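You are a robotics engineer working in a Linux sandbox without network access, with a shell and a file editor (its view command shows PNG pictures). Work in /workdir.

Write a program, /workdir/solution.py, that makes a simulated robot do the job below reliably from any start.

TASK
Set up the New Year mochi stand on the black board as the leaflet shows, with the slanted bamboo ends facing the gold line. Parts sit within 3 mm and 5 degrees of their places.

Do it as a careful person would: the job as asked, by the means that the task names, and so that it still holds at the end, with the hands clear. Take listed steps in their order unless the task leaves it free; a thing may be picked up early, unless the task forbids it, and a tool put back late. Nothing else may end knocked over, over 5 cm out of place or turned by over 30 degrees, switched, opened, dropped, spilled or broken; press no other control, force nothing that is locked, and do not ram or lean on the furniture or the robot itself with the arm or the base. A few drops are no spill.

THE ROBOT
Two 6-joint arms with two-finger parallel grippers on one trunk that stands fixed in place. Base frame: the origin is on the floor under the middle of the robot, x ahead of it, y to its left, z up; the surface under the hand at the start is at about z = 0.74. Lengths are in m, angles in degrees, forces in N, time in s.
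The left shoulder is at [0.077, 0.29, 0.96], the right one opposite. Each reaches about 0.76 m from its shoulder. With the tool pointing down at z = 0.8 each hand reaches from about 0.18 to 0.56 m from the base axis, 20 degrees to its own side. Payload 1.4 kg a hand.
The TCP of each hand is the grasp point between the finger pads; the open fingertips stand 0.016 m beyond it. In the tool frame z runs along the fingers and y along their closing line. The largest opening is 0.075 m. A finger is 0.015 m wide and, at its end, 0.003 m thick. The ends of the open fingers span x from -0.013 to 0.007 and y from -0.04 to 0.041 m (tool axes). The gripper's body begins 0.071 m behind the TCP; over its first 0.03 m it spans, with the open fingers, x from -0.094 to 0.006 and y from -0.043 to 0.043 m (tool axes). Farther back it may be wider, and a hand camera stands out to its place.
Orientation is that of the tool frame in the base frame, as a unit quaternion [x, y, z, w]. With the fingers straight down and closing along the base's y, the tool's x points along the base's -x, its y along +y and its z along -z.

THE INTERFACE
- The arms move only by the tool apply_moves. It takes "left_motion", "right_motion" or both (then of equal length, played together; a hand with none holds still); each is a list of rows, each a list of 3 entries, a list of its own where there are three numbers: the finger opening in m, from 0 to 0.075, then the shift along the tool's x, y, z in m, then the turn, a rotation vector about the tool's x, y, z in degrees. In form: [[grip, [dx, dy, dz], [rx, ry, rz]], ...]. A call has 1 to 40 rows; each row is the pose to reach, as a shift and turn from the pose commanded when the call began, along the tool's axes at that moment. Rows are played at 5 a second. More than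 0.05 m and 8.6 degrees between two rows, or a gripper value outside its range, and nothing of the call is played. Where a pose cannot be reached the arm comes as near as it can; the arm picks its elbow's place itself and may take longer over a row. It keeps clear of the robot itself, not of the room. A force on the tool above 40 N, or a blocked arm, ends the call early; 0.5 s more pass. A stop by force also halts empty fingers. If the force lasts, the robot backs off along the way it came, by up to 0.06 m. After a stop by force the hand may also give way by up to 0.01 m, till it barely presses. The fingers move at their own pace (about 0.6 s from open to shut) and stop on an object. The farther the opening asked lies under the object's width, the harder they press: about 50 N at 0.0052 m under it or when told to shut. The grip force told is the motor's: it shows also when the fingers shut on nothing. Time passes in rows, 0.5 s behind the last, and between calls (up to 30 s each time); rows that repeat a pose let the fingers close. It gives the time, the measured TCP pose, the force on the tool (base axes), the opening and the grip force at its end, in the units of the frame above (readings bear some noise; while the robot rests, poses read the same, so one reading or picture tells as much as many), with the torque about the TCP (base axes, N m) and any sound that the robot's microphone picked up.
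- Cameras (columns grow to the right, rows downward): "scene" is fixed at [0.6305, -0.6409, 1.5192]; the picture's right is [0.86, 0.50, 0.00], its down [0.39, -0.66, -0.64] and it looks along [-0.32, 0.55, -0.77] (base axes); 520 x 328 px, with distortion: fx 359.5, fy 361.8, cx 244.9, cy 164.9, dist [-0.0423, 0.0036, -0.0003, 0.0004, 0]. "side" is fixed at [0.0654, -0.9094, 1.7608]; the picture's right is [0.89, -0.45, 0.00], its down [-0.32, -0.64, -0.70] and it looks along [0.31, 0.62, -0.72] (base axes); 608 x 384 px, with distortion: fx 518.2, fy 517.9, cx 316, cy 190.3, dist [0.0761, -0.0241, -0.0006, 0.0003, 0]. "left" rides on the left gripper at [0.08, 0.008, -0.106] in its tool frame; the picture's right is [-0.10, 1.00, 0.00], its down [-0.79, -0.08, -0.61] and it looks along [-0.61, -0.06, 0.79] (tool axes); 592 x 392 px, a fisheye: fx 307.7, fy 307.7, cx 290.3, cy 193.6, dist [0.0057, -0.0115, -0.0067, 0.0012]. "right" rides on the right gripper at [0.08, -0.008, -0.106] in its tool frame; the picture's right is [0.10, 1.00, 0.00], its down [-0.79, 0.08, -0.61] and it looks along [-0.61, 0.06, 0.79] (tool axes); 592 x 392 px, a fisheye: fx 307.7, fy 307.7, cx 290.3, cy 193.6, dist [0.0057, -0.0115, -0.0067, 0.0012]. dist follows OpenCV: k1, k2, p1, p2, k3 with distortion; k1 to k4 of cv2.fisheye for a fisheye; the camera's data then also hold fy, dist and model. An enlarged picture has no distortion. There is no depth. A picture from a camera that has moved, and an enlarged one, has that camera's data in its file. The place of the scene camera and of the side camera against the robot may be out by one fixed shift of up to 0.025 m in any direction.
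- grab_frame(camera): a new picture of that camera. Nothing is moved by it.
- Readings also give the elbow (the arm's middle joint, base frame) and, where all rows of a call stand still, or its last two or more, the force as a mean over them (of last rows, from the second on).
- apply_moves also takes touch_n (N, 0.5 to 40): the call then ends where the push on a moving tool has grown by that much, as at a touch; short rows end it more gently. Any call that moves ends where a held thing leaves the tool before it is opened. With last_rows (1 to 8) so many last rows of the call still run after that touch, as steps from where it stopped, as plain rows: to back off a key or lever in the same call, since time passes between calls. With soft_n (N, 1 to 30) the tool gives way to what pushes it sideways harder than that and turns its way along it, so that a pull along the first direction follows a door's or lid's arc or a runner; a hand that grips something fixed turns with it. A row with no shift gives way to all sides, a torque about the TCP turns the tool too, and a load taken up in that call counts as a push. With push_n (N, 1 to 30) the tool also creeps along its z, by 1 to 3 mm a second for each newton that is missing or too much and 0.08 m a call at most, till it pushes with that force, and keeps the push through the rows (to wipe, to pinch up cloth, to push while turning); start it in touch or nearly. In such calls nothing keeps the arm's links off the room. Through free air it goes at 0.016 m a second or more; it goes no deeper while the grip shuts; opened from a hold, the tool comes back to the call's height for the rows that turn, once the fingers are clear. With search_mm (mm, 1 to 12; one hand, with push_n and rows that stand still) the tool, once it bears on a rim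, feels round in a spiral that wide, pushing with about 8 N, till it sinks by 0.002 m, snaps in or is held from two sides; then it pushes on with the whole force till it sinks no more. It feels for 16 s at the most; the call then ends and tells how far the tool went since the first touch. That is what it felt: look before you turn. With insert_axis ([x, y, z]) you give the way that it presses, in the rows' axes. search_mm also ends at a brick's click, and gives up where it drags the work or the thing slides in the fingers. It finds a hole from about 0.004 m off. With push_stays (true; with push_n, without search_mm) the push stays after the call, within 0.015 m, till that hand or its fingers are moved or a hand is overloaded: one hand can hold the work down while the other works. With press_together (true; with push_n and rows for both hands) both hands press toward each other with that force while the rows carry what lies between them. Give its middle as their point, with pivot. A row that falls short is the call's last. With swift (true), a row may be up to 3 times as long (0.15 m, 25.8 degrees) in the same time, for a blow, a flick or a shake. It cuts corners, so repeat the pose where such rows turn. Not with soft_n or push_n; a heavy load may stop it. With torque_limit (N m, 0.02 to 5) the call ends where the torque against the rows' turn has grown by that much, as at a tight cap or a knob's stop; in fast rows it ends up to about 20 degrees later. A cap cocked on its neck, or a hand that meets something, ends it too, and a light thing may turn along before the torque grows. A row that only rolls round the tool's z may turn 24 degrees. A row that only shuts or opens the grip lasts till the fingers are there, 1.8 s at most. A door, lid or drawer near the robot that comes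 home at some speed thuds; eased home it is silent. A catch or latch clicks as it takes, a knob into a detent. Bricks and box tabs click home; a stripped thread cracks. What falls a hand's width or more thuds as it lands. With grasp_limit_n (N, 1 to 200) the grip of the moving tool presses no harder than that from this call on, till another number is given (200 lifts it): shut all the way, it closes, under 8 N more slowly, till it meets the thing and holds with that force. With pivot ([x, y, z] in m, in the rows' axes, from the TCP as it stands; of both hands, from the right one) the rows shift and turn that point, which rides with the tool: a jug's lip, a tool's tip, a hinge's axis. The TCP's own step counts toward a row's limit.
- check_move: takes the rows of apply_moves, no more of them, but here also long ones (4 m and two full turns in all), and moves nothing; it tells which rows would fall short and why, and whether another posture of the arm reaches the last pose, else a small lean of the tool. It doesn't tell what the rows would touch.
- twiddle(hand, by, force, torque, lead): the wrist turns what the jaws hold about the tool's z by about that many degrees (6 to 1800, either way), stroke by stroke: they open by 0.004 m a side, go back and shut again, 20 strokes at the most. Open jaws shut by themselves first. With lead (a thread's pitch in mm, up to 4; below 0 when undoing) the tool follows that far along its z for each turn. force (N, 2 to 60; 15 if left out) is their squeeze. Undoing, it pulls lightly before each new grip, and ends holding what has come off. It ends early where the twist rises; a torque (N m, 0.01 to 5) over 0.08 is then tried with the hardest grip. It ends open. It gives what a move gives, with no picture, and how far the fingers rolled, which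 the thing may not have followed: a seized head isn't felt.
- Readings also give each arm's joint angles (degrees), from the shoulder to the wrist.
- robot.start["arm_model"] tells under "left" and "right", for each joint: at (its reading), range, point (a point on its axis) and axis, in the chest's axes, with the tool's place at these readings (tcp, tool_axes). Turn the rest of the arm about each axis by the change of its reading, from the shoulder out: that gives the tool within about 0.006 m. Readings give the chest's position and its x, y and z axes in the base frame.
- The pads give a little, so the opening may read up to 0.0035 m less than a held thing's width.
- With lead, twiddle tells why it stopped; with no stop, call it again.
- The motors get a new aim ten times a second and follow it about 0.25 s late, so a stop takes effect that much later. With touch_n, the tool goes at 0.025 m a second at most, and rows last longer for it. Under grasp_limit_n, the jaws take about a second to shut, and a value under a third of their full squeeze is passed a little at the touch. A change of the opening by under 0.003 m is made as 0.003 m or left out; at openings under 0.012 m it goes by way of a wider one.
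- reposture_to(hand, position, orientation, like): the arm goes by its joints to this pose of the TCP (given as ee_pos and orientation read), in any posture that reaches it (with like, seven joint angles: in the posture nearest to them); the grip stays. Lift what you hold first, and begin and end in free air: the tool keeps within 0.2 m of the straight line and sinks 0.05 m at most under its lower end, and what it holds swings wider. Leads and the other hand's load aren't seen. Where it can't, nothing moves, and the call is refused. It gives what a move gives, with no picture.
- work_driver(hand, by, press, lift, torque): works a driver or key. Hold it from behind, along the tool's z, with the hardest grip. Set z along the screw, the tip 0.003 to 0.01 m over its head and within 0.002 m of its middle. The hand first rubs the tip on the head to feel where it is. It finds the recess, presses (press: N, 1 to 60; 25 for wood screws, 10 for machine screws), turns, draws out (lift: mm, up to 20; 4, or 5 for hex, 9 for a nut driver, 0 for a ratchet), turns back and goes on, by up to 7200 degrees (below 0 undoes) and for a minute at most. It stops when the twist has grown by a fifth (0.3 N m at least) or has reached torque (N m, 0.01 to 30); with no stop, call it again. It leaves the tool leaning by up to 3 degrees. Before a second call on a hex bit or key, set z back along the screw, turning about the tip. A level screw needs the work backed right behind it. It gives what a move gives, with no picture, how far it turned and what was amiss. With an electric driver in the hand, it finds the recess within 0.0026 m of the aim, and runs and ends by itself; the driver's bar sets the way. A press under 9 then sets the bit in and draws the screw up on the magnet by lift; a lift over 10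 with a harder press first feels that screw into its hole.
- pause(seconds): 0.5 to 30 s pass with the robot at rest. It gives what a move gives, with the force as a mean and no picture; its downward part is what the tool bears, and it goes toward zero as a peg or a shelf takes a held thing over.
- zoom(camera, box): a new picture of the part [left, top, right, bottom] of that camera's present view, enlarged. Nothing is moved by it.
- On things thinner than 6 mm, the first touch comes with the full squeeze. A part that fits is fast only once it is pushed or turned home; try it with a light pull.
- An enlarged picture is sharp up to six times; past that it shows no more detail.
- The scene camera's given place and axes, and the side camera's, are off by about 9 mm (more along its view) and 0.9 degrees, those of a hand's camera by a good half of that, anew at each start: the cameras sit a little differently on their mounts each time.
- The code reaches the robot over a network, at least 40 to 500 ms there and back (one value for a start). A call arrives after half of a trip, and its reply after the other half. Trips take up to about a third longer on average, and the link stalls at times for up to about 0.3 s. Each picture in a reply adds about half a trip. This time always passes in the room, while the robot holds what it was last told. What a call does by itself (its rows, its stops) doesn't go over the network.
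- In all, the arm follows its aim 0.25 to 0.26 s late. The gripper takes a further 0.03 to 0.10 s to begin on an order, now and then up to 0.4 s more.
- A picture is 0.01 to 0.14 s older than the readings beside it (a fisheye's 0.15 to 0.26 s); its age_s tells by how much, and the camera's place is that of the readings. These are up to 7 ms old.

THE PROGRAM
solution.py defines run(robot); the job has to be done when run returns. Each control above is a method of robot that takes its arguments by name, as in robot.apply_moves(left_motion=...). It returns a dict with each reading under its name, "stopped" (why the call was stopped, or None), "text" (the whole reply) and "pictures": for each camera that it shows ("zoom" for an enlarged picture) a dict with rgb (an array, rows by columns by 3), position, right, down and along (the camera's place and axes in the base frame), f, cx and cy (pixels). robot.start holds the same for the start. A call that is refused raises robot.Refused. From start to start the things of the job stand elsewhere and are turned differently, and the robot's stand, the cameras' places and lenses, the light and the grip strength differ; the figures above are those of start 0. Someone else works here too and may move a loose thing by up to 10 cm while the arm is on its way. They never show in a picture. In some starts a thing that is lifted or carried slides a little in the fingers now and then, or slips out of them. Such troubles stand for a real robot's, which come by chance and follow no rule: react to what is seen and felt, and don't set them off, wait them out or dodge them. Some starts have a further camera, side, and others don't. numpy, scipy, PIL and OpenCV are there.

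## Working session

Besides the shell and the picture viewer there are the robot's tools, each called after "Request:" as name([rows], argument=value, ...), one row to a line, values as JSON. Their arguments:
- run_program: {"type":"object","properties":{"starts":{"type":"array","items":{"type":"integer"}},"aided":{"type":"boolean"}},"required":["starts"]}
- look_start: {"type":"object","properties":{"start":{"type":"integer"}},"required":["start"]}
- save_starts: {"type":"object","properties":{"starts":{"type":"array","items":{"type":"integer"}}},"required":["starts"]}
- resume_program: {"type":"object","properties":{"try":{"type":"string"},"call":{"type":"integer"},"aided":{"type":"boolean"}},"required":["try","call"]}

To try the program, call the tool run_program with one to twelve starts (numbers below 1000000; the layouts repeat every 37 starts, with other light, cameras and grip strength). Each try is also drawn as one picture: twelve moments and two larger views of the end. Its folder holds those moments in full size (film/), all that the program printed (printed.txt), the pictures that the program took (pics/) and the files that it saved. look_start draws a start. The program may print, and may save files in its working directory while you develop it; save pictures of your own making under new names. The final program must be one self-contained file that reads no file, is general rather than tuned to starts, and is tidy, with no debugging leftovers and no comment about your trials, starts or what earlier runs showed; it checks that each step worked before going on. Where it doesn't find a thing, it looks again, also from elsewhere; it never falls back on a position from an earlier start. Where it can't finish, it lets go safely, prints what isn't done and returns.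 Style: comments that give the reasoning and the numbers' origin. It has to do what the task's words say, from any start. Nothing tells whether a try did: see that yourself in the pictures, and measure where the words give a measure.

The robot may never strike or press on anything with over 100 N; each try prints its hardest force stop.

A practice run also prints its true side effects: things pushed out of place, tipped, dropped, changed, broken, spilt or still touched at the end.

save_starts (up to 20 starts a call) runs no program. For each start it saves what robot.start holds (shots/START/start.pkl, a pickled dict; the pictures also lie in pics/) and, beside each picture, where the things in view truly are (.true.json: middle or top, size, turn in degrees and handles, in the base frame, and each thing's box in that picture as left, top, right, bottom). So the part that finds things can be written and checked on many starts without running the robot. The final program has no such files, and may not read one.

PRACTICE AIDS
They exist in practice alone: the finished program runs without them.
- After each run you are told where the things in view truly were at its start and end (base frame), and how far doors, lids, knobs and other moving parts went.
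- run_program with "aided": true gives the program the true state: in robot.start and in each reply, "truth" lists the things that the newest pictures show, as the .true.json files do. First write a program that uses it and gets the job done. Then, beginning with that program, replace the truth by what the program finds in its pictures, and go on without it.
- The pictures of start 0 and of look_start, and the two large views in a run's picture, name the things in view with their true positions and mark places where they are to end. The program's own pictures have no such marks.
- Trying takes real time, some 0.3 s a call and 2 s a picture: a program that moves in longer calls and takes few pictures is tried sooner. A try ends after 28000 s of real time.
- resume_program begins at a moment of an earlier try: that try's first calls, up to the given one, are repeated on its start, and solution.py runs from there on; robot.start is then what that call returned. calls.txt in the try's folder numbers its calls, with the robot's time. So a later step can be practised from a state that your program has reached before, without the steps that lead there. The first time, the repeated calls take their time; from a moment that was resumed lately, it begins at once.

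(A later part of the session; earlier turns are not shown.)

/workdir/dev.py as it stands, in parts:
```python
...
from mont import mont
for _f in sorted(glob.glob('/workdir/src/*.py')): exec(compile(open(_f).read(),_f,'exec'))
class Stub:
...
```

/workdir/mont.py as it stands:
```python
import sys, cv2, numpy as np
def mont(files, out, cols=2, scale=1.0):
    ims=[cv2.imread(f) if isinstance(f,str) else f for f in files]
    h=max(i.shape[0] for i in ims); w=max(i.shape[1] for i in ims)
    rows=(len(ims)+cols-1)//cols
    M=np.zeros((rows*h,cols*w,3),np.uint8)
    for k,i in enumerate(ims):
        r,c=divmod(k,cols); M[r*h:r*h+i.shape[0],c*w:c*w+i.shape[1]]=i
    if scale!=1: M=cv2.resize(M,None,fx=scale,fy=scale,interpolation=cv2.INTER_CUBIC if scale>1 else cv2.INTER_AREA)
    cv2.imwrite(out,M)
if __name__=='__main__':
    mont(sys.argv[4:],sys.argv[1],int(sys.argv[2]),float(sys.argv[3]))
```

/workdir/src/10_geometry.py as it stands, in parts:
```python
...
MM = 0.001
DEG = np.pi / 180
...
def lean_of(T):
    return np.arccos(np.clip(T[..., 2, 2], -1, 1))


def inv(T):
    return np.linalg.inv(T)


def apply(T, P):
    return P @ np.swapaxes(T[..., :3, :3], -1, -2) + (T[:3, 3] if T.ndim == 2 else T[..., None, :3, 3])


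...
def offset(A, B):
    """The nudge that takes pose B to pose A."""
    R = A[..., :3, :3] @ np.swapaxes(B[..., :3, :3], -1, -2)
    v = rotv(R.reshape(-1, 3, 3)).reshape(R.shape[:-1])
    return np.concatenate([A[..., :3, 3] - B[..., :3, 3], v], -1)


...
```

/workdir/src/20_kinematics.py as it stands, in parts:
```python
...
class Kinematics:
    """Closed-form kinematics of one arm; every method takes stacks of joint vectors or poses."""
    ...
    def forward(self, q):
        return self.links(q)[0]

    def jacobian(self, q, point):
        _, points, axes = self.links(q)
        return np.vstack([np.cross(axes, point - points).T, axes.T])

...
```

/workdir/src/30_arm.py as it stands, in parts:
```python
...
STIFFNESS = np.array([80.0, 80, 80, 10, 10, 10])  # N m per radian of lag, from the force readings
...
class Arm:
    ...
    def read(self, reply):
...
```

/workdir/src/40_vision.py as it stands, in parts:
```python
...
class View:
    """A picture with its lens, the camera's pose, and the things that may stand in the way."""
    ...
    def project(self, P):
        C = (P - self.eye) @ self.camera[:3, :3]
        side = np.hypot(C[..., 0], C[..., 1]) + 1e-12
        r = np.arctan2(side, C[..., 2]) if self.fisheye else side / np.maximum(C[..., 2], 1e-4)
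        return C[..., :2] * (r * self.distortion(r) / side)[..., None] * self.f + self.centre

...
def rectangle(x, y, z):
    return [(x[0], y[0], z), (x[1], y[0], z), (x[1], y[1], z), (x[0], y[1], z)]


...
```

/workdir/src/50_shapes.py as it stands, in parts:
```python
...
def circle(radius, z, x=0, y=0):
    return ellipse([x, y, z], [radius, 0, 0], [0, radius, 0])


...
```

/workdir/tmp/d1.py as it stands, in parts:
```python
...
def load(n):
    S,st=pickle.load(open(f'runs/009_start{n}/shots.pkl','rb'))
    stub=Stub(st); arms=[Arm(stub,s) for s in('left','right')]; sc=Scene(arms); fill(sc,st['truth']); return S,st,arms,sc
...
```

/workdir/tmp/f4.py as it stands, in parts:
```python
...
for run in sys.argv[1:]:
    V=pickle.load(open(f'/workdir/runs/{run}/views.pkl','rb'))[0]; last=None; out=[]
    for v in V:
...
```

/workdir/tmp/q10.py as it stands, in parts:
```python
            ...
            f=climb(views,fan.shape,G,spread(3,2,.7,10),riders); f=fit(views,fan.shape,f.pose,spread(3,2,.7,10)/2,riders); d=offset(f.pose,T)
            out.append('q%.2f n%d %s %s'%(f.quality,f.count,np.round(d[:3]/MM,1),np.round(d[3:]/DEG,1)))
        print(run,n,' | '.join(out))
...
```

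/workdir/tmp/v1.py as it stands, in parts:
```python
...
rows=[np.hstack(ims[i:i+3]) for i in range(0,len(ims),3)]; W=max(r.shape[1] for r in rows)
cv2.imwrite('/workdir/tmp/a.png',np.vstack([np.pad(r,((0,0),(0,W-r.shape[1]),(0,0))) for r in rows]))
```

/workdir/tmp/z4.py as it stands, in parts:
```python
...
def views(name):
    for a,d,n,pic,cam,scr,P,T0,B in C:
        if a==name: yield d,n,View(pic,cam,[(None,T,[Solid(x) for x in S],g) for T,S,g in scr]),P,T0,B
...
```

```bash
cd /workdir; export PYTHONPATH=$PYTHONPATH:/workdir/tmp; cp -r src bak/src_ctx12; ls tmp | tr '\n' ' '; echo; sed -n 1,262p src/40_vision.py
```

```text
X.pkl a.png a.txt b.png b.txt bfit.py c5.py cal.pkl cal1.pkl cal1.py cal11.pkl cal13.pkl cal14.pkl cal16.pkl cal19.pkl cal2.py cal3.pkl cal3.py cal4.pkl cal5.pkl cal6.pkl cal7.pkl cal8.pkl ch.pkl checks.pkl d1.py d2.py d3.py d4.py d5.py d6.py e1.py e10.py e2.py e3.py e4.py e5.py e6.py e7.py ed.py err2.pkl f1.py f2.py f3.py f4.py f5.py f6.py f7.py f8.py f9.py fa.txt fall.py fall.txt fb.txt fr.py fs.sh g.py g1.py g5.py g6.py lay.py m1.py m2.py m3.py m4.py m5.py moves.pkl mv.py n1.py n2.py n3.py n4.py n5.py n6.py n7.py n7_021_start0.pkl n7_021_start5.pkl n8.py n8_021_start0.pkl n8_021_start5.pkl n8b.py o1 o1.txt o2 o2.txt o3.py o4.py p1.py p2.py p3.py p4.py pa.txt parts.py pb.txt q1.py q10.py q11.py q2.py q3.py q4.py q5.py q6.py q7.py q8.py q9.py r.py r1.py r2.py rv.py s.png s1.png s7.png shapes0.py show.py sim.py snap.py sumr.py t1.py t10.py t11.py t2.py t3.py t4.py t5.py t6.py t7.py t8.py t9.py v.png v1.py v2.py v3.py w1.py ws.py z1.py z2.py z3.py z4.py z5.py 


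# ---------------------------------------------------------------- pictures, and fitting a shape's edges to them

# How the logarithm of (red, green, blue) changes from outside an edge to inside it. Ratios of
# colours don't change with the light, the exposure or the camera's colour cast.
LIGHT, DARK, RED, GREEN, WARM, COOL, PALE, ANY = range(8)
CONTRAST = np.array([[0.4, 0.4, 0.2], [-0.4, -0.4, -0.2], [1.2, -1.2, 0], [-1.5, 1.5, 0],
                     [1, 0, -1], [-1, 0, 1], [-0.4, 0, 1.1], [0, 0, 0]])
GAMMA = 1.7  # with this, blurred edges lie where they should


class View:
    """A picture with its lens, the camera's pose, and the things that may stand in the way."""

    def __init__(self, picture, camera, screens=()):
        self.rgb = np.asarray(picture["rgb"])
        self.camera, self.screens = camera, list(screens)
        self.f = np.array([picture["f"], picture.get("fy", picture["f"])])
        self.centre = np.array([picture["cx"], picture["cy"]])
        self.dist = np.r_[picture.get("dist", []), np.zeros(5)][:5]
        self.fisheye = picture.get("model") == "fisheye"
        self.blurred = {0: (self.rgb.astype(np.float32) / 255) ** GAMMA}

    @property
    def eye(self):
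        return self.camera[:3, 3]

    def distortion(self, r):
        k = self.dist
        return np.polyval([k[3], k[2], k[1], k[0], 1] if self.fisheye else [k[4], k[1], k[0], 1], np.minimum(r * r, 2))

    def project(self, P):
        C = (P - self.eye) @ self.camera[:3, :3]
        side = np.hypot(C[..., 0], C[..., 1]) + 1e-12
        r = np.arctan2(side, C[..., 2]) if self.fisheye else side / np.maximum(C[..., 2], 1e-4)
        return C[..., :2] * (r * self.distortion(r) / side)[..., None] * self.f + self.centre

    def rays(self, uv):
        xy = (uv - self.centre) / self.f
        r = seen = np.linalg.norm(xy, axis=-1, keepdims=True)
        for _ in range(6):
            r = seen / self.distortion(r)
        angle = r if self.fisheye else np.arctan(r)
        return np.concatenate([unit(xy) * np.sin(angle), np.cos(angle)], -1) @ self.camera[:3, :3].T

    def on_level(self, uv, z):
        rays = self.rays(uv)
        return self.eye + rays * (z - self.eye[2]) / np.minimum(rays[..., 2:], -1e-3)

    def shows(self, P, ignore=None):
        """Which points lie in the picture (a fisheye's is a disc of 57 degrees) with nothing known before them."""
        uv, size = self.project(P), self.rgb.shape[1::-1]
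        shown = np.all((uv > 3) & (uv < np.array(size) - 4), -1)
        shown &= unit(P - self.eye) @ self.camera[:3, 2] > np.cos(57 * DEG)
        for owner, T, solids, grow in self.screens:
            if owner is not ignore and shown.any():
                back = inv(T)
                for solid in solids:
                    shown[shown] = ~solid.hides(apply(back, self.eye), apply(back, P[shown]), grow)
        return shown

    def colours(self, uv, blur=0):
        """Linear colours at an array (rows, columns, 2) of pixels, from the picture blurred by 0, 1, 2, 4... pixels."""
        level = 0 if blur < 0.7 else 2 ** int(round(np.log2(max(blur, 1))))
        if level not in self.blurred:
            self.blurred[level] = cv2.GaussianBlur(self.blurred[0], None, level)
        return cv2.remap(self.blurred[level], uv.astype(np.float32), None, cv2.INTER_LINEAR,
                         borderMode=cv2.BORDER_REPLICATE)


def logs(colours):
    return np.log(colours + 0.012) / GAMMA  # the floor keeps the grain of black areas down


def edge_points(a, b, outward, kind, step):
    """Points one step apart along the lines from a to b; each row: place, direction, outward direction, kind."""
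    lengths = np.linalg.norm(b - a, axis=1)
    ends = np.cumsum(lengths)
    along = np.arange(step / 2, lengths.sum(), step)
    i = np.searchsorted(ends, along)
    direction = unit(b - a)[i]
    return np.c_[b[i] - direction * (ends[i] - along)[:, None], direction, outward[i], np.full(len(i), kind)]


def figure(corners, kind, step=2, hollow=False):
    """The border of a flat convex figure, given in mm; the kind tells how its inside (or, if hollow, its outside) looks."""
    a = np.asarray(corners, float) * MM
    b = np.roll(a, -1, 0)
    away, along = a - a.mean(0), unit(b - a)
    outward = unit(away - along * (away * along).sum(1)[:, None])
    return edge_points(a, b, -outward if hollow else outward, kind, step * MM)


def rectangle(x, y, z):
    return [(x[0], y[0], z), (x[1], y[0], z), (x[1], y[1], z), (x[0], y[1], z)]


def ellipse(centre, u, v, sides=48):
    angles = np.arange(sides)[:, None] * 2 * np.pi / sides
    return centre + np.cos(angles) * u + np.sin(angles) * v


class Shape:
    """What a thing looks like: painted or sharp edges, bodies whose outlines show, and the solids it is made of."""

    def __init__(self, solids, marks=(), outlines=(), step=2):
        self.solids, self.outlines, self.step = solids, outlines, step * MM
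        self.marks = np.vstack([np.zeros((0, 10)), *marks])
        self.corners = np.vstack([solid.points for solid in solids])

    def edges(self, view, T):
        """The edge points that the view should show if the shape stands at T, and what share that is of all."""
        eye = apply(inv(T), view.eye)
        E = np.vstack([self.marks[:0]] + [edge_points(*body.outline(eye), kind, self.step) for body, kind in self.outlines])
        E = E[(E[:, 2] > self.corners[:, 2].min() + 0.1 * MM) | (E[:, 8] > -0.2)]  # a foot is lost in its shadow
        if np.linalg.norm(eye) / view.f[0] > 0.3 * MM:
            E = E[(E[:, 9] != PALE) | (E[:, 8] > -0.05)]  # and so is a white underside, unless much enlarged
        E = np.vstack([self.marks, E])
        for solid in self.solids:
            E = E[~solid.hides(eye, E[:, :3], -0.15 * MM)]
        E = np.c_[apply(T, E[:, :3]), E[:, 3:6] @ T[:3, :3].T, E[:, 6:9] @ T[:3, :3].T, E[:, 9]]
        shown = view.shows(E[:, :3], self)
        return E[shown], shown.sum() / max(len(E), 1)


class Sighting:
    """The picture's profiles across a shape's expected edges, and how the edges would shift with its pose."""
    TAPS = np.arange(-16, 17)

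    def __init__(self, view, shape, T, reach, seat=np.eye(4)):
        E, self.share = shape.edges(view, T @ seat)
        P, self.kind = E[:, :3], E[:, 9].astype(int)
        self.uv = view.project(P)
        shift = np.stack([view.project(P + d) - self.uv for d in np.eye(3) * 1e-5], -1) * 1e5
        along = unit(np.einsum("nij,nj->ni", shift, E[:, 3:6]))
        across = along[:, ::-1] * [-1, 1]
        self.across = across * np.sign(np.einsum("ni,nij,nj->n", across, shift, E[:, 6:9]) + 1e-9)[:, None]
        gain = np.einsum("ni,nij->nj", self.across, shift)
        self.count = len(E)
        if self.count < 12:
            return
        # Offsets count in pixels, or in the shapes' own accuracy of 0.35 mm where a pixel is finer than that.
        grain = max(1, 0.35 * MM * np.linalg.norm(gain, axis=1).mean())
        self.J = np.c_[gain, np.cross(P - T[:3, 3], gain)] / grain
        self.step = max(0.5, 2.5 * np.sqrt(np.mean(np.sum((self.J @ reach) ** 2, 1))) / 14)
        pitch = self.step * grain
        taps = self.uv[:, None] + self.TAPS[:, None] * pitch * self.across[:, None]
        self.profile = sum(view.colours(taps + k * pitch * 2 * along[:, None], 0.7 * pitch) for k in (-1, 0, 1)) / 3
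        change = self.slope(logs(self.profile))
        wanted = np.einsum("ntc,nc->nt", change, CONTRAST[self.kind])
        other = np.linalg.norm(change, axis=2) * np.where(self.kind >= PALE, 0.6, 0.12)[:, None]
        self.strength = np.maximum(wanted, other)  # an edge of another kind counts too, but far less

    @staticmethod
    def slope(values):
        return values[:, :-4] + values[:, 1:-3] / 2 - values[:, 3:-1] / 2 - values[:, 4:]

    def vote(self, nudges):
        """How well each nudge of the pose lays the edges on changes of the right kind."""
        merit = self.strength / (self.strength + 0.25)
        taps = np.clip(np.rint(self.J @ nudges.T / self.step).astype(int) + 14, 0, 28)
        return np.take_along_axis(merit, taps, 1).mean(0)

    def nearest(self):
        """For each point: the offset of the best edge near it, in pixels, and how clear that edge is (0 to 1)."""
        s, rows = self.strength, np.arange(self.count)
        peak = np.zeros(s.shape, bool)
        peak[:, 2:-2] = (s[:, 2:-2] >= s[:, 1:-3]) & (s[:, 2:-2] > s[:, 3:-1])
        rank = peak * np.sqrt(s) * np.exp(-(self.TAPS[2:-2] / 8.0) ** 2)
        j = np.clip(rank.argmax(1), 2, 26)
        clear = np.clip(s[rows, j] * peak[rows, j] / 0.15 - 0.2, 0, 1)
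        # The logarithm draws an edge toward its dark side, so its exact place comes from the linear colours.
        change = self.slope(self.profile)
        linear = np.einsum("ntc,nc->nt", change, change[rows, j])
        for _ in range(2):
            j = np.clip(j + np.argmax([linear[rows, j + k] for k in (-1, 0, 1)], 0) - 1, 1, 27)
        a, b, c = (linear[rows, j + k] for k in (-1, 0, 1))
        return (j - 14 + np.clip((a - c) / np.minimum(2 * (a - 2 * b + c), -1e-12), -1, 1)) * self.step, clear


Fit = collections.namedtuple("Fit", "pose information quality count share")
TRIALS = np.random.default_rng(0).normal(size=(1500, 6)) * np.linspace(0, 1.3, 1500)[:, None] ** 0.3


def fit(views, shape, T, spread, riders=()):
    """The shape's pose, from a guess that is off by about the spread. Riders are further shapes, with their poses on it.
    Votes over random nudges find the right edges; robust least squares then lays the shape on them.
    The quality is the share of the expected edge points that have a clear edge within a pixel."""
    guess, prior, reach = T, inv(spread @ spread.T), spread.copy()
    fine_rounds = 0
    while fine_rounds < 3:
        sightings = [Sighting(view, member, T, reach, seat) for view in views for member, seat in [(shape, np.eye(4)), *riders]]
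        sightings = [s for s in sightings if s.count >= 12]
        if not sightings:
            return Fit(T, np.zeros((6, 6)), 0.0, 0, 0.0)
        if max(s.step for s in sightings) > 0.5:
            nudges = TRIALS @ reach.T
            strayed = (offset(T, guess) + nudges) @ inv(spread).T
            votes = np.average([s.vote(nudges) for s in sightings], 0, [s.count for s in sightings])
            votes -= 0.002 * np.sum(strayed ** 2, 1)
            T = nudged(T, nudges[np.argsort(votes)[-5:]].mean(0))
        else:
            J, d = np.vstack([s.J for s in sightings]), np.zeros(6)
            found, clear = np.hstack([s.nearest() for s in sightings])
            for scale in (3, 2, 1.4, 1, 1)[2 * (fine_rounds > 0):]:
                weight = clear / (1 + ((found - J @ d) / scale) ** 2) ** 2
                information = J.T @ (J * weight[:, None])
                trust = max(1, len(J) / 60) * prior  # neighbouring points err together, so only some 60 count
                d = np.linalg.solve(information + trust, J.T @ (weight * found) - trust @ offset(T, guess))
            T, fine_rounds = nudged(T, d), fine_rounds + 1
        reach *= 0.5
    return Fit(T, information, np.mean(clear * (np.abs(found - J @ d) < 1)), len(J), max(s.share for s in sightings))


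def spread(across, up, lean, yaw):
    """Uncertainty of a pose, from mm and degrees: each column is a nudge by which it is likely to be off."""
    return np.diag([across * MM, across * MM, up * MM, lean * DEG, lean * DEG, yaw * DEG])


def spread_about(T, frame, shifts, turns):
    """The same for a pose that shifts along the axes of another frame, and turns about them."""
    axes = frame[:3, :3]
    return np.block([[axes * shifts * MM, np.cross(axes.T, (T - frame)[:3, 3]).T * turns * DEG],
                     [np.zeros((3, 3)), axes * turns * DEG]])


def climb(views, shape, T, spread, riders=()):
    """Fits again from each result for as long as that helps, which carries a poor guess farther."""
    best = fit(views, shape, T, spread, riders)
    for _ in range(3):
        found = best if best.quality > 0.85 else fit(views, shape, best.pose, spread, riders)
        if found.quality < best.quality + 0.02:
            break
        best = found
    return best


# A patch of colour that gives a thing away: weights that make its colour, as against the table's,
# exceed 1; its height over the thing's foot in mm; and the least and most area it shows, in mm squared.
Patch = collections.namedtuple("Patch", "colour height areas")
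IS_RED, IS_WHITE, IS_ORANGE = CONTRAST[RED] / 0.55, CONTRAST[PALE] / 0.55, CONTRAST[WARM] / 0.33
IS_GREEN, IS_DARK = np.array([-1, 2, -1]) / 0.45, CONTRAST[DARK] / 0.25


def patches(view, patch, level):
    """The middles of such patches in the view, if they lie on that level. Dark ones are not sought on known things."""
    table = np.mgrid[0.3:0.62:0.02, -0.5:0.5:0.02, TABLE_Z:1].reshape(3, -1).T
    table = table[view.shows(table)]
    if not len(table):
        return table
    colour = logs(view.blurred[0]) - np.median(logs(view.colours(view.project(table)[None], 2))[0], 0)
    mask = (colour @ patch.colour > 1).astype(np.uint8)
    if patch.colour is IS_DARK:
        v, u = np.nonzero(mask)
        mask[v, u] = view.shows(view.on_level(np.c_[u, v], TABLE_Z - 0.01))
        mask = cv2.morphologyEx(mask, cv2.MORPH_OPEN, np.ones((3, 3)))
    size = 9 if patch.colour is IS_DARK or patch.height > 100 else 3  # joins a pedestal's faces, a fan's ribs
    _, _, stats, middles = cv2.connectedComponentsWithStats(cv2.morphologyEx(mask, cv2.MORPH_CLOSE, np.ones((size, size))))
    P = view.on_level(middles, level)
    areas = stats[:, cv2.CC_STAT_AREA] * (np.linalg.norm(P - view.eye, axis=1) / view.f[0] / MM) ** 2
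    return P[(areas > patch.areas[0]) & (areas < patch.areas[1])]
```

```bash
cd /workdir; export PYTHONPATH=$PYTHONPATH:/workdir/tmp; cat > tmp/h1.py <<'E'
# crops round the fan's foot / slot
import sys,pickle,glob,numpy as np,cv2
exec(''.join(open(f).read() for f in sorted(glob.glob('src/*.py'))))
d=sys.argv[1]; ns=[int(a) for a in sys.argv[2:]]
V,start=pickle.load(open(d+'/views.pkl','rb'))
out=[]
for v in V:
    if v['n'] in ns:
        view=View(v['pic'],v['camera']); B=v['poses'][0]
        c=view.project(apply(B,np.array([0.066,0,0.005]))); s=view.f[0]*0.028/np.linalg.norm(apply(B,np.array([0.066,0,0.005]))-view.eye)
        k=150/s
        M=np.array([[k,0,150-k*c[0]],[0,k,150-k*c[1]]])
        im=cv2.warpAffine(((view.rgb/255.)**0.6*255).astype(np.uint8),M,(300,300),flags=cv2.INTER_CUBIC)
        P=view.project(apply(B,MM*np.array(rectangle((63.5,68.5),(-5.5,5.5),0))))
        for p in P: cv2.circle(im,tuple(int(x) for x in M@np.r_[p,1]),1,(0,255,0),-1)
        F=v['poses'][3+5]
        P=view.project(apply(F,MM*np.array(rectangle((-2,2),(-5,5),0))))
        for p in P: cv2.circle(im,tuple(int(x) for x in M@np.r_[p,1]),1,(0,200,255),-1)
        cv2.putText(im,'%d %s %s'%(v['n'],v['side'][0],np.round(apply(inv(B),F[:3,3])/MM-(66,0,0),1)),(2,12),0,0.42,(255,255,0))
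        out.append(im)
while len(out)%4: out.append(out[0]*0)
cv2.imwrite('tmp/a.png',np.vstack([np.hstack(out[i:i+4]) for i in range(0,len(out),4)])[...,::-1])
E
python3 tmp/h1.py runs/033_start11 175 176 186 187 202 203 255 256 265 266 286 287 352 353 307 308
```

```text
(no output)
```

View /workdir/tmp/a.png

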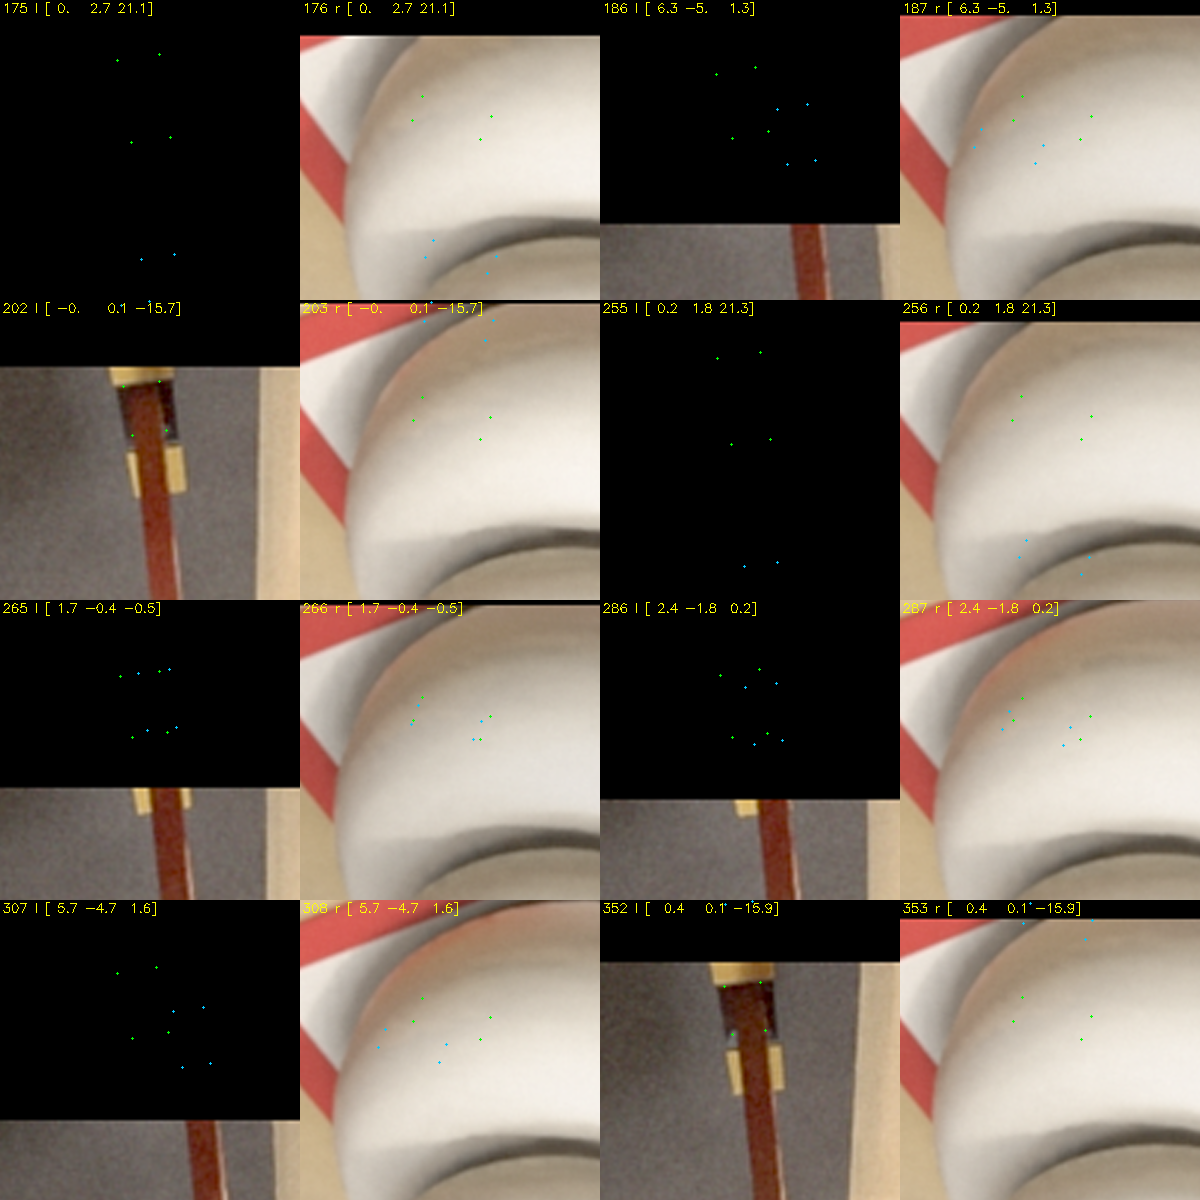

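```bash
cd /workdir; export PYTHONPATH=$PYTHONPATH:/workdir/tmp; cat > tmp/h2.py <<'E'
# insertion attempts: foot miss after approach, after nudges, at the end of the first descent
import sys,pickle,glob,numpy as np,os
exec(''.join(open(f).read() for f in sorted(glob.glob('src/*.py'))))
rows=[]
for d in sorted(sum([glob.glob('runs/%s_*'%r) for r in sys.argv[1:]],[])):
    if not os.path.exists(d+'/moves.pkl') or not os.path.exists(d+'/views.pkl'): continue
    V,start=pickle.load(open(d+'/views.pkl','rb')); M=pickle.load(open(d+'/moves.pkl','rb'))
    K={s:Kinematics(start,s) for s in('left','right')}
    for i,m in enumerate(M):
        if m['by']=='approach' and m['load'] in('fan','posy','pedestal','dish'):
            hold=[v['hold'] for v in V if v['n']<=m['n'] and v['side']==m['side'] and v['hold'] is not None]
            if not hold: continue
            F=lambda q:K[m['side']].forward(q)@hold[-1]
            G=F(m['path'][-1]); j=i+1; seq=[offset(F(m['at1']),G)]
            while j<len(M) and M[j]['by']=='nudge': seq.append(offset(F(M[j]['at1']),G)); j+=1
            if j>=len(M) or M[j]['by']!='line' or M[j]['load'] is None: continue
            if offset(F(M[j]['path'][-1]),G)[2]>-0.008: continue
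            end=offset(F(M[j]['at1']),G); stir=j+1<len(M) and M[j+1]['by']=='stir'
            end2=offset(F(M[j+1]['at1']),G) if stir else None
            rows.append((m['load'],d[5:8]+':'+d.split('start')[1],m['side'][0],lean_of(-K[m['side']].forward(m['at1']))/DEG,seq,end,end2))
pickle.dump(rows,open('tmp/ins.pkl','wb'))
E
python3 tmp/h2.py 026 027 028 029 030 031 032 033; cat > tmp/h3.py <<'E'
import pickle,numpy as np,sys
R=pickle.load(open('tmp/ins.pkl','rb')); f=lambda v:'%5.1f %5.1f %5.1f'%tuple(v[:3]*1e3)
for name in 'fan','posy','pedestal','dish':
    r=[x for x in R if x[0]==name]
    a=np.array([np.linalg.norm(x[4][0][:2]) for x in r])*1e3; b=np.array([np.linalg.norm(x[4][-1][:2]) for x in r])*1e3
    n=np.array([len(x[4])-1 for x in r]); st=np.array([x[6] is not None for x in r])
    print(name,len(r),'after approach',np.percentile(a,[25,50,75,90]).round(1),'after nudges',np.percentile(b,[25,50,75,90]).round(1),'nudges %.1f'%n.mean(),'stirs',st.sum())
for x in sorted([x for x in R if x[0]=='fan' and (x[6] is not None)],key=lambda x:x[1]):
    print(x[1],x[2],'%.0f'%x[3],'|',f(x[4][0]),'|',len(x[4])-1,f(x[4][-1]),'rot %.1f'%np.degrees(np.linalg.norm(x[4][-1][3:])),'|',f(x[5]),'|',f(x[6]) if x[6] is not None else '')
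E
python3 tmp/h3.py
```

```text
fan 105 after approach [1.2 1.9 2.6 3.4] after nudges [0.5 0.8 1.5 2.5] nudges 2.5 stirs 62
posy 19 after approach [1.6 1.8 2.2 3.2] after nudges [0.5 0.8 1.5 2.6] nudges 2.3 stirs 5
pedestal 8 after approach [0.7 1.5 2.6 2.9] after nudges [0.4 0.5 0.7 1.6] nudges 1.1 stirs 1
dish 8 after approach [1.2 1.5 1.6 1.8] after nudges [0.4 0.5 0.6 0.6] nudges 2.0 stirs 1
031:38 l 51 |  -4.9  -1.1  -5.9 | 0  -4.9  -1.1  -5.9 rot 1.5 |  -2.6  -3.0  -5.7 |   1.1  -0.9  -7.0
031:38 l 50 |   1.1   2.3  -2.0 | 4   0.8   0.7  -6.9 rot 1.3 |   0.1   0.6  -8.1 |  -0.6   1.6 -21.5
031:38 l 51 |  -1.1  -1.2  -0.5 | 4   0.6   0.6  -0.1 rot 1.2 |  -0.5  -1.3  -7.6 |  -0.4   1.0 -19.9
031:38 l 50 |  -1.3  -0.9  -1.8 | 4   0.2  -1.5  -6.0 rot 1.2 |   1.4  -0.3  -7.6 |   0.7  -2.8  -7.3
031:38 l 50 |  -0.8   0.4  -0.8 | 3   0.3  -0.3  -0.8 rot 1.3 |  -1.1  -0.5  -7.9 |  -0.3   1.3 -19.2
031:38 l 58 |  -0.3  -0.5  -2.5 | 0  -0.3  -0.5  -2.5 rot 0.2 |  -1.4  -1.5  -7.2 |  -0.5   1.4 -21.8
031:44 r 40 |  -1.0  -0.4  -0.9 | 4  -0.2  -2.2  -5.9 rot 0.7 |   1.2   0.9  -7.9 |  -0.3   1.3 -16.5
031:44 r 40 |   0.9  -0.3   0.5 | 4  -0.1   0.9  -2.8 rot 1.1 |   0.2   0.9 -11.5 |  -0.5   1.0 -16.2
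031:47 r 58 |   0.3  -0.8   0.2 | 1  -0.3   0.2  -0.3 rot 0.6 |   1.9   0.3  -8.5 |   1.7   0.5  -8.8
031:48 l 64 |   0.2   2.2  -2.5 | 2   0.4  -0.1  -0.3 rot 2.4 |   1.0  -0.7  -8.9 |   1.1   0.7 -19.0
031:48 l 65 |  -0.3   0.6  -0.4 | 0  -0.3   0.6  -0.4 rot 0.5 |   0.1   0.2  -9.3 |   0.8   0.9 -18.9
031:48 l 65 |  -0.4  -0.2   0.0 | 0  -0.4  -0.2   0.0 rot 0.2 |  -0.8  -0.4  -9.5 |   0.7   1.3 -19.6
031:48 l 65 |  -2.6  -1.2  -3.9 | 3  -0.0  -0.2  -5.4 rot 2.1 |   4.9  -3.6  -6.4 |   6.1  -4.6  -5.1
031:48 l 64 |   1.9   1.3  -0.9 | 4   1.1  -0.7  -3.7 rot 2.0 |   5.7  -3.4  -6.2 |   6.7  -4.0  -6.2
031:48 l 65 |  -0.9  -1.3  -0.5 | 4   0.4  -0.7  -5.1 rot 2.2 |   2.9  -1.5  -7.7 |   2.4  -0.7  -8.5
031:48 l 64 |   1.5   1.4  -1.3 | 4  -0.3  -0.2  -5.5 rot 2.4 |   1.0  -0.6  -8.2 |   1.4  -0.8  -8.1
031:48 l 65 |  -0.8  -1.8  -1.6 | 4   0.5   0.2  -3.0 rot 2.9 |   2.1  -2.7  -7.4 |   2.0  -1.1  -7.7
031:48 l 65 |   0.3  -1.3   0.1 | 1  -0.0   0.7  -2.1 rot 0.6 |   0.2  -0.4  -8.7 |   3.0  -1.6  -7.1
031:49 l 76 |   0.0   0.2   1.2 | 0   0.0   0.2   1.2 rot 0.2 |   3.2   0.7  -9.9 |   3.9   2.7 -17.0
031:49 l 52 |   0.7   0.3   0.9 | 0   0.7   0.3   0.9 rot 0.2 |   0.8  -1.1  -7.6 |  -0.2   1.5 -21.3
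032:37 r 35 |  -1.8   1.7  -1.4 | 4  -2.1   1.3  -4.6 rot 0.6 |  -1.2   1.7  -4.5 |   0.8   0.0 -18.9
032:37 r 40 |  -1.8   0.7  -2.5 | 4   0.1   1.5  -3.5 rot 0.3 |   0.9   0.3  -8.1 |   0.2   0.0 -18.9
032:38 l 53 |  -1.5  -0.0  -3.0 | 4  -0.3   0.4  -6.1 rot 0.3 |  -1.4  -0.2  -7.8 |  -1.1   1.4 -20.1
032:38 r 70 |   1.2   0.6   1.8 | 4  -2.0  -1.0   0.6 rot 2.1 |   4.4   4.8  -6.4 |   3.5   5.2  -6.3
032:38 l 50 |  -1.9  -0.0  -2.0 | 1  -0.4  -0.6  -4.5 rot 0.4 |  -1.1  -1.3  -7.5 |  -0.2  -0.7  -8.4
032:38 l 50 |  -0.3  -0.8   0.6 | 2  -0.2  -0.2  -0.3 rot 1.2 |   0.6   2.7  -5.8 |  -0.7   0.9 -22.7
032:44 r 42 |   0.3  -1.8  -0.2 | 4   3.1   1.5  -2.8 rot 0.7 |   1.1   0.6  -8.9 |   0.0   1.4 -16.4
032:47 r 59 |   0.6   0.5   0.7 | 0   0.6   0.5   0.7 rot 0.2 |   1.1   0.2  -9.4 |   1.2   0.4  -9.1
032:48 l 65 |   2.2   1.3  -2.1 | 4   0.7   0.3  -5.0 rot 2.2 |   2.6  -1.2  -7.5 |   1.4   1.1 -17.4
032:48 l 65 |   1.9  -0.0  -0.1 | 4  -0.6   0.1  -6.1 rot 0.8 |   0.2  -0.8  -8.7 |   1.0  -0.2  -8.4
032:48 l 65 |   2.1   0.2  -1.0 | 2  -0.6  -0.3  -2.0 rot 1.9 |   0.5  -1.4  -6.8 |   0.6  -0.9  -7.8
032:48 l 65 |   1.8   1.7  -2.8 | 4   0.9  -0.3  -5.2 rot 1.2 |   0.9  -1.1  -7.5 |   0.9  -0.8  -7.9
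032:48 l 65 |  -1.6  -1.9  -0.4 | 4  -0.6   0.4  -4.4 rot 1.8 |   4.2  -3.7  -5.8 |   4.7  -4.1  -5.6
032:48 l 65 |  -0.2  -0.5   0.9 | 0  -0.2  -0.5   0.9 rot 0.2 |  -0.0  -0.5  -7.7 |   0.8   0.7  -9.4
032:48 l 65 |   0.2   1.3  -4.8 | 4   0.8   0.0  -4.9 rot 0.6 |   1.9  -1.2  -7.0 |   1.2  -0.6  -8.4
032:48 l 64 |   1.3   2.8  -2.0 | 4  -0.8   0.4  -4.7 rot 0.5 |   1.3   0.7  -7.9 |   0.8   0.8 -17.8
032:49 l 77 |  -3.4   0.7  -0.9 | 4  -1.5   0.4  -6.8 rot 0.6 |  12.8   0.3  -7.7 |   3.7   1.8 -11.1
032:49 l 76 |   3.1   4.1  -1.5 | 4  -0.3  -0.8  -4.7 rot 0.8 |   2.3   0.4  -7.3 |   5.3   2.9 -20.0
032:49 l 51 |  -0.8   2.7  -3.9 | 4   0.4   2.4  -6.8 rot 1.0 |  -0.2  -0.4  -8.4 |  -0.2   1.0 -21.3
033:11 l 65 |  -1.6  -1.8  -4.5 | 4  -0.8  -0.3  -6.1 rot 3.0 |   7.8  -3.3  -5.8 |   6.3  -4.9  -5.1
033:11 l 65 |  -1.9  -0.8  -1.3 | 3   0.2  -0.2  -4.3 rot 1.6 |   2.7  -1.6  -6.0 |   1.7   0.1  -7.2
033:11 l 65 |   0.1  -2.1   0.4 | 4  -0.8   0.1  -0.5 rot 1.9 |   0.4  -2.0  -6.4 |   1.7  -1.6  -6.6
033:11 l 65 |   1.4  -1.5   0.2 | 4   1.6   0.0  -4.1 rot 3.2 |   4.3  -3.2  -5.3 |   5.8  -4.4  -4.9
033:11 l 65 |   0.2  -1.6   1.1 | 4   3.5  -0.2  -4.4 rot 2.8 |   4.7  -3.1  -5.6 |   6.6  -4.1  -5.4
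033:13 l 65 |  -1.6  -0.4  -1.7 | 4  -0.1   0.4  -5.5 rot 1.7 |   0.9  -1.9  -6.3 |   1.5   1.7 -20.1
033:13 r 52 |  -0.8  -0.8   1.7 | 4   0.5   1.8  -1.3 rot 0.8 |   3.9   0.1  -5.1 |   1.7   5.8  -4.9
033:13 r 52 |   1.5  -3.1   0.1 | 4   1.7   0.7  -3.3 rot 1.5 |   3.8  -0.8  -5.0 |   2.0   6.0  -4.8
033:13 r 52 |  -1.1  -5.2  -3.2 | 1  -0.2   0.3  -0.6 rot 0.7 |   1.3  -0.1  -6.7 |  -0.9   1.3 -15.6
033:15 l 85 |   2.7  -1.1   0.9 | 4  -1.2   0.7  -1.1 rot 0.6 |   2.5  -1.4  -6.2 |   5.0  -2.3  -6.7
033:15 l 85 |  -0.2   0.4   0.0 | 0  -0.2   0.4   0.0 rot 0.2 |   2.3  -1.6  -4.6 |   4.0  -1.5  -4.7
033:17 l 59 |  -0.2  -1.0  -1.7 | 4  -0.2   0.2  -6.1 rot 1.8 |   0.8  -1.6  -8.5 |   0.6   1.0 -19.3
033:19 l 65 |  -2.7  -0.8  -4.1 | 4   0.1  -1.0  -5.3 rot 0.4 |   0.0  -1.5  -5.4 |   0.7  -3.3  -5.5
033:19 l 64 |  -2.0   1.8  -1.9 | 1   0.6  -0.7  -3.6 rot 0.4 |   2.6  -3.4  -5.4 |   2.9  -5.0  -5.0
033:19 l 64 |   1.8   2.2  -2.2 | 2   0.2  -0.3  -3.9 rot 0.8 |  -0.1  -2.3  -6.0 |   0.9  -3.5  -6.1
033:19 l 64 |   1.3   1.9  -2.3 | 4  -0.3  -0.6  -6.1 rot 0.7 |   1.7  -1.9  -6.0 |   2.2  -3.4  -6.0
033:6 l 60 |  -2.5   1.7  -7.0 | 0  -2.5   1.7  -7.0 rot 0.8 |  -1.0  -0.7  -7.6 |  -0.1   0.8 -17.7
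033:6 r 72 |   0.1   0.8   0.4 | 4   0.2  -0.2  -6.5 rot 1.8 |   1.6   1.4  -6.6 |   2.2   1.4  -6.6
033:6 r 72 |   0.9   0.8   0.6 | 4  -1.1  -1.2  -4.8 rot 1.6 |   3.8   4.0  -5.4 |   3.8   4.1  -5.5
033:6 r 72 |  -1.6   0.3  -0.5 | 4   2.3  -0.4  -5.9 rot 1.0 |  -0.3   0.7  -7.6 |   0.5   0.3  -7.6
033:6 r 72 |   3.4  -2.8  -1.5 | 4   1.9   1.0  -0.6 rot 1.7 |  -0.4  -0.5  -8.3 |  -1.1  -0.7 -18.1
033:6 r 67 |  -1.2   1.7  -0.6 | 4   1.1   0.9  -5.6 rot 2.0 |  -0.0   3.0  -6.4 |   0.8   2.3  -7.2
033:6 r 67 |   3.8  -1.2  -2.4 | 4  -0.4   0.9  -6.3 rot 2.2 |   1.2   3.1  -6.0 |   0.8   1.9  -6.9
```

```bash
cd /workdir; grep -l "search_mm" -r exp bak tmp/*.py dev.py 2>/dev/null | head; grep -l "search_mm" runs/*/calls_text.txt runs/*/calls.txt 2>/dev/null | head -20; ls exp; ls runs | sed 's/_.*//' | uniq -c | tr '\n' ' '
```

```text
base.py
e1.py
e2.py
e3.py
e4.py
e5.py
e6.py
g1.py
g5.py
hook.py
log.py
model.py
probe.py
vis.py
x1.py
x2.py
x3.py
x4.py
x5.py
x6.py
x7.py
      1 001       1 003       1 004       1 005       3 006       3 007       3 008      12 009       3 010       1 011       4 012      12 013       1 014       1 015       3 016       3 017       1 018       1 019       4 020       6 021       9 022       8 023       8 024       6 025       6 026       6 027       6 028       4 029       4 030       6 031       6 032       8 033 
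```

```bash
cd /workdir; export PYTHONPATH=$PYTHONPATH:/workdir/tmp; cat src/20_kinematics.py | sed -n 1,75p; cat > tmp/h4.py <<'E'
import sys,pickle,glob,numpy as np,os
exec(''.join(open(f).read() for f in sorted(glob.glob('src/*.py'))))
f=lambda v:'%5.1f %5.1f %5.1f'%tuple(v[:3]*1e3)
for d in sorted(sum([glob.glob('runs/%s_*'%r) for r in sys.argv[1:]],[])):
    V,start=pickle.load(open(d+'/views.pkl','rb')); M=pickle.load(open(d+'/moves.pkl','rb'))
    K={s:Kinematics(start,s) for s in('left','right')}
    for i,m in enumerate(M):
        if m['by']=='stir' and m['load']=='fan':
            hold=[v['hold'] for v in V if v['n']<=m['n'] and v['side']==m['side'] and v['hold'] is not None][-1]
            k=K[m['side']]; F=lambda q:k.forward(q)@hold
            e=offset(F(m['at1']),F(m['path'][-1]))
            if e[2]<0.0095: continue
            J=k.jacobian(m['at1'],F(m['at1'])[:3,3])[:3]; C=J@(J/STIFFNESS).T
            print(d[5:],m['side'][0],f(e),'| model',f(C[:,2]/C[2,2]*e[2]),'| mm/N',f(np.linalg.eigvalsh(C)),'%.1f'%(C[2,2]*1e3),'| dq',np.round((m['at1']-m['path'][-1])/DEG,1),np.round(J[2]/STIFFNESS/C[2,2]*e[2]/DEG,1))
E
python3 tmp/h4.py 031 032 033
```

```text
# ---------------------------------------------------------------- the arm's kinematics and its errors

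# Link lengths, worked out from robot.start["arm_model"].
SHOULDER_OUT, UPPER_ARM, FOREARM, WRIST_DROP = 0.020, 0.264, np.array([0.245, 0, 0.060]), 0.074
WRIST_TO_TCP = np.array([0.044, 0, 0.1663])
JOINTS = [0, 1, 3, 4, 5, 6]  # the third of the seven readings is a dummy
FINGERS_DOWN = np.diag([-1.0, 1.0, -1.0])


class Kinematics:
    """Closed-form kinematics of one arm; every method takes stacks of joint vectors or poses."""

    def __init__(self, start, side):
        model = start["arm_model"][side]
        self.sign = 1 if side == "right" else -1
        self.base = np.array([*model["point"][0][:2], model["point"][1][2] + start["chest position"][2]])
        self.low, self.high = np.array(model["range"])[JOINTS].T * DEG

    def links(self, q):
        """The tool's pose, a point on each joint's axis, and the axes."""
        q1, q2, q3, q4, q5, q6 = np.moveaxis(q, -1, 0)
        plane = turn(2, self.sign * q1)
        pitched = plane @ turn(1, q2 + q3 + q4 - np.pi)
        shoulder = self.base + SHOULDER_OUT * plane[..., 0]
        elbow = shoulder + UPPER_ARM * (plane @ turn(1, q2))[..., 2]
        wrist = elbow + plane @ turn(1, q2 + q3 - np.pi / 2) @ FOREARM
        hand = wrist - WRIST_DROP * pitched[..., 2]
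        R = pitched @ turn(0, self.sign * (np.pi / 2 - q5)) @ turn(2, -self.sign * q6) @ FINGERS_DOWN
        points = np.stack([shoulder * 0 + self.base, shoulder, elbow, wrist, hand, hand], -2)
        axes = np.stack([self.sign * plane[..., 2], plane[..., 1], plane[..., 1], plane[..., 1],
                         -self.sign * pitched[..., 0], self.sign * R[..., 2]], -2)
        return pose(R, hand + R @ WRIST_TO_TCP), points, axes

    def forward(self, q):
        return self.links(q)[0]

    def jacobian(self, q, point):
        _, points, axes = self.links(q)
        return np.vstack([np.cross(axes, point - points).T, axes.T])

    def inverse(self, T):
        """Joint angles, elbow up; beyond reach the arm comes out straight, outside its range."""
        R = T[..., :3, :3]
        hand = T[..., :3, 3] - R @ WRIST_TO_TCP - self.base
        swing = np.arctan2(hand[..., 1], hand[..., 0])
        L = turn(2, -swing) @ R @ FINGERS_DOWN
        pitch = np.arctan2(L[..., 0, 2], L[..., 2, 2])
        side = -np.arcsin(np.clip(L[..., 1, 2], -1, 1))
        roll = np.arctan2(L[..., 1, 0], L[..., 1, 1])
        out = np.hypot(hand[..., 0], hand[..., 1]) - SHOULDER_OUT + WRIST_DROP * np.sin(pitch)
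        high = hand[..., 2] + WRIST_DROP * np.cos(pitch)
        fore = np.linalg.norm(FOREARM)
        bend = np.arccos(np.clip((out ** 2 + high ** 2 - UPPER_ARM ** 2 - fore ** 2) / (2 * UPPER_ARM * fore), -1, 1))
        q2 = np.arctan2(out, high) - np.arctan2(fore * np.sin(bend), UPPER_ARM + fore * np.cos(bend))
        q3 = bend + np.arctan2(FOREARM[2], FOREARM[0])
        q3 = np.where(bend > 0, q3, -1.0)
        return np.stack([self.sign * swing, q2, q3, pitch + np.pi - q2 - q3,
                         np.pi / 2 - self.sign * side, -self.sign * roll], -1)

    def room(self, q):
        """Least angle left to a joint's end, or to the straight elbow (14 degrees), where the arm is singular."""
        return np.minimum(np.minimum(q - self.low, self.high - q).min(-1), q[..., 2] - 20 * DEG)

    def weight_torque(self, q):
        """Torque of gravity at each joint, from rough link masses in kg; only its trend matters."""
        T, points, axes = self.links(q)
        middles = [(points[..., i, :] + points[..., i + 1, :]) / 2 for i in (1, 2, 3)]
        masses = zip((1.5, 1.0, 0.45, 0.4, 0.8), middles + [points[..., 5, :], T[..., :3, :] @ [-0.038, 0, -0.1, 1]])
        torque = np.zeros(np.shape(q))
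        for n, (mass, centre) in enumerate(masses, 2):
            arms = centre[..., None, :] - points[..., :n, :]
            torque[..., :n] += (np.cross(arms, -9.81 * mass * UP) * axes[..., :n, :]).sum(-1)
        return torque

031_start38 l   1.4  -0.9  10.0 | model   3.0  -5.5  10.0 | mm/N   2.6  11.3  12.5 7.7 | dq [-0.1 -0.7 -0.7  1.  -0.4  0.2] [ 0.  -0.5 -0.3 -0.2 -1.4  0. ]
031_start38 l   1.0  -2.8   9.7 | model   2.8  -5.1   9.7 | mm/N   2.5  10.9  12.2 7.9 | dq [-0.4 -0.3 -0.5  0.6 -1.6  0.2] [ 0.  -0.4 -0.2 -0.2 -1.3  0. ]
031_start48 l   6.1  -4.5  11.9 | model   5.6  -6.0  11.9 | mm/N   2.6  11.6  16.8 7.8 | dq [-0.  -1.1  0.4 -1.4 -0.8  0.4] [ 0.  -0.6 -0.4 -0.8 -1.1 -0. ]
031_start48 l   6.7  -3.9  10.8 | model   5.2  -5.5  10.8 | mm/N   2.6  11.6  16.9 7.8 | dq [-0.  -0.9  0.1 -1.3 -0.6  0.3] [ 0.  -0.6 -0.3 -0.7 -1.  -0. ]
031_start48 l   3.0  -1.6   9.9 | model   4.7  -5.0   9.9 | mm/N   2.6  11.4  16.8 7.7 | dq [-0.2 -0.7 -0.1 -0.3 -0.7  0.6] [ 0.  -0.5 -0.3 -0.7 -0.9 -0. ]
032_start38 r   3.8   5.2  10.7 | model   4.4   4.9  10.7 | mm/N   2.5  11.3  17.4 8.6 | dq [-0.2 -0.4 -0.2 -1.  -1.5  0. ] [ 0.  -0.5 -0.3 -0.8 -0.9 -0. ]
032_start48 l   4.7  -4.1  11.4 | model   5.3  -5.7  11.4 | mm/N   2.6  11.4  16.6 7.8 | dq [-0.1 -0.8 -0.2 -0.5 -0.9 -0.1] [ 0.  -0.6 -0.4 -0.8 -1.1 -0. ]
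033_start11 l   6.4  -4.9  11.9 | model   4.8  -6.3  11.9 | mm/N   2.7  12.3  16.9 8.1 | dq [-0.1 -0.5 -0.8 -0.4 -1.  -0.1] [ 0.  -0.6 -0.4 -0.7 -1.3 -0. ]
033_start11 l   1.8   0.1   9.8 | model   4.5  -5.0   9.8 | mm/N   2.6  11.4  16.5 7.6 | dq [-0.3 -0.8 -0.2  0.2 -0.6  0.6] [ 0.  -0.5 -0.3 -0.6 -1.   0. ]
033_start11 l   1.7  -1.6  10.4 | model   4.8  -5.3  10.4 | mm/N   2.6  11.4  16.5 7.6 | dq [-0.2 -0.6 -0.6  0.3 -0.7  0.7] [ 0.  -0.5 -0.3 -0.7 -1.  -0. ]
033_start11 l   5.8  -4.4  12.1 | model   5.8  -6.0  12.1 | mm/N   2.6  11.5  16.7 7.8 | dq [-0.  -0.9 -0.  -1.  -0.6  0.3] [ 0.  -0.6 -0.4 -0.8 -1.1 -0. ]
033_start11 l   6.7  -4.0  11.6 | model   5.6  -5.8  11.6 | mm/N   2.6  11.5  16.8 7.8 | dq [ 0.  -0.9 -0.  -1.  -0.5  0.2] [ 0.  -0.6 -0.4 -0.8 -1.1 -0. ]
033_start13 r   2.1   5.7  12.1 | model   6.0   8.5  12.1 | mm/N   2.5  12.0  17.2 6.1 | dq [-0.1 -1.2  0.1 -0.3 -1.2  0.4] [ 0.  -0.7 -0.4 -0.6 -1.5  0. ]
033_start13 r   2.4   6.0  12.2 | model   6.0   8.5  12.2 | mm/N   2.5  12.0  17.1 6.1 | dq [-0.  -1.2  0.1 -0.3 -1.2  0.3] [ 0.  -0.7 -0.4 -0.6 -1.5  0. ]
033_start15 l   5.4  -2.3  10.3 | model   5.3  -2.5  10.3 | mm/N   2.6   8.5  17.0 9.3 | dq [-0.1 -0.1 -0.8 -1.4 -0.4  0.8] [ 0.  -0.5 -0.3 -0.9 -0.2 -0. ]
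033_start15 l   4.5  -1.5  12.3 | model   6.0  -2.8  12.3 | mm/N   2.7   8.4  16.7 9.1 | dq [-0.1 -1.   0.4 -1.4 -0.2  0.7] [ 0.  -0.6 -0.4 -1.1 -0.3  0. ]
033_start19 l   0.8  -3.3  11.5 | model   4.4  -7.6  11.5 | mm/N   2.4  11.5  15.6 6.4 | dq [-0.1 -0.9 -0.4  0.5 -1.   0.8] [ 0.  -0.6 -0.3 -0.3 -1.7  0. ]
033_start19 l   3.0  -4.9  12.0 | model   4.8  -7.8  12.0 | mm/N   2.4  11.6  15.6 6.5 | dq [ 0.  -1.  -0.3  0.1 -1.1  0.4] [ 0.  -0.6 -0.4 -0.3 -1.8 -0. ]
033_start19 l   1.0  -3.4  10.9 | model   4.3  -7.2  10.9 | mm/N   2.4  11.5  15.6 6.4 | dq [-0.1 -1.  -0.   0.4 -1.   0.1] [ 0.  -0.6 -0.3 -0.3 -1.6 -0. ]
033_start19 l   2.3  -3.3  11.0 | model   4.3  -7.2  11.0 | mm/N   2.4  11.5  15.6 6.4 | dq [-0.2 -0.8 -0.3  0.4 -1.   0.3] [ 0.  -0.6 -0.3 -0.3 -1.7 -0. ]
033_start6 r   2.5   1.4  10.4 | model   4.4   4.5  10.4 | mm/N   2.5  10.8  17.4 8.4 | dq [-0.3 -0.6 -0.3 -0.1 -1.1  0.3] [ 0.  -0.5 -0.3 -0.8 -0.9  0. ]
033_start6 r   4.1   4.2  11.5 | model   5.0   4.9  11.5 | mm/N   2.5  10.8  17.5 8.5 | dq [-0.1 -0.6 -0.3 -0.7 -1.   0.1] [ 0.  -0.6 -0.3 -0.9 -0.9 -0. ]
033_start6 r   1.1   2.3   9.8 | model   4.1   4.8   9.8 | mm/N   2.6  11.8  17.5 8.4 | dq [-0.3 -0.6 -0.1 -0.3 -1.1  0.5] [ 0.  -0.5 -0.3 -0.7 -0.9  0. ]
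033_start6 r   1.1   1.9  10.1 | model   4.3   5.0  10.1 | mm/N   2.6  11.8  17.6 8.4 | dq [-0.2 -1.1  0.7 -0.8 -0.8  0.5] [ 0.  -0.5 -0.3 -0.7 -0.9  0. ]
```

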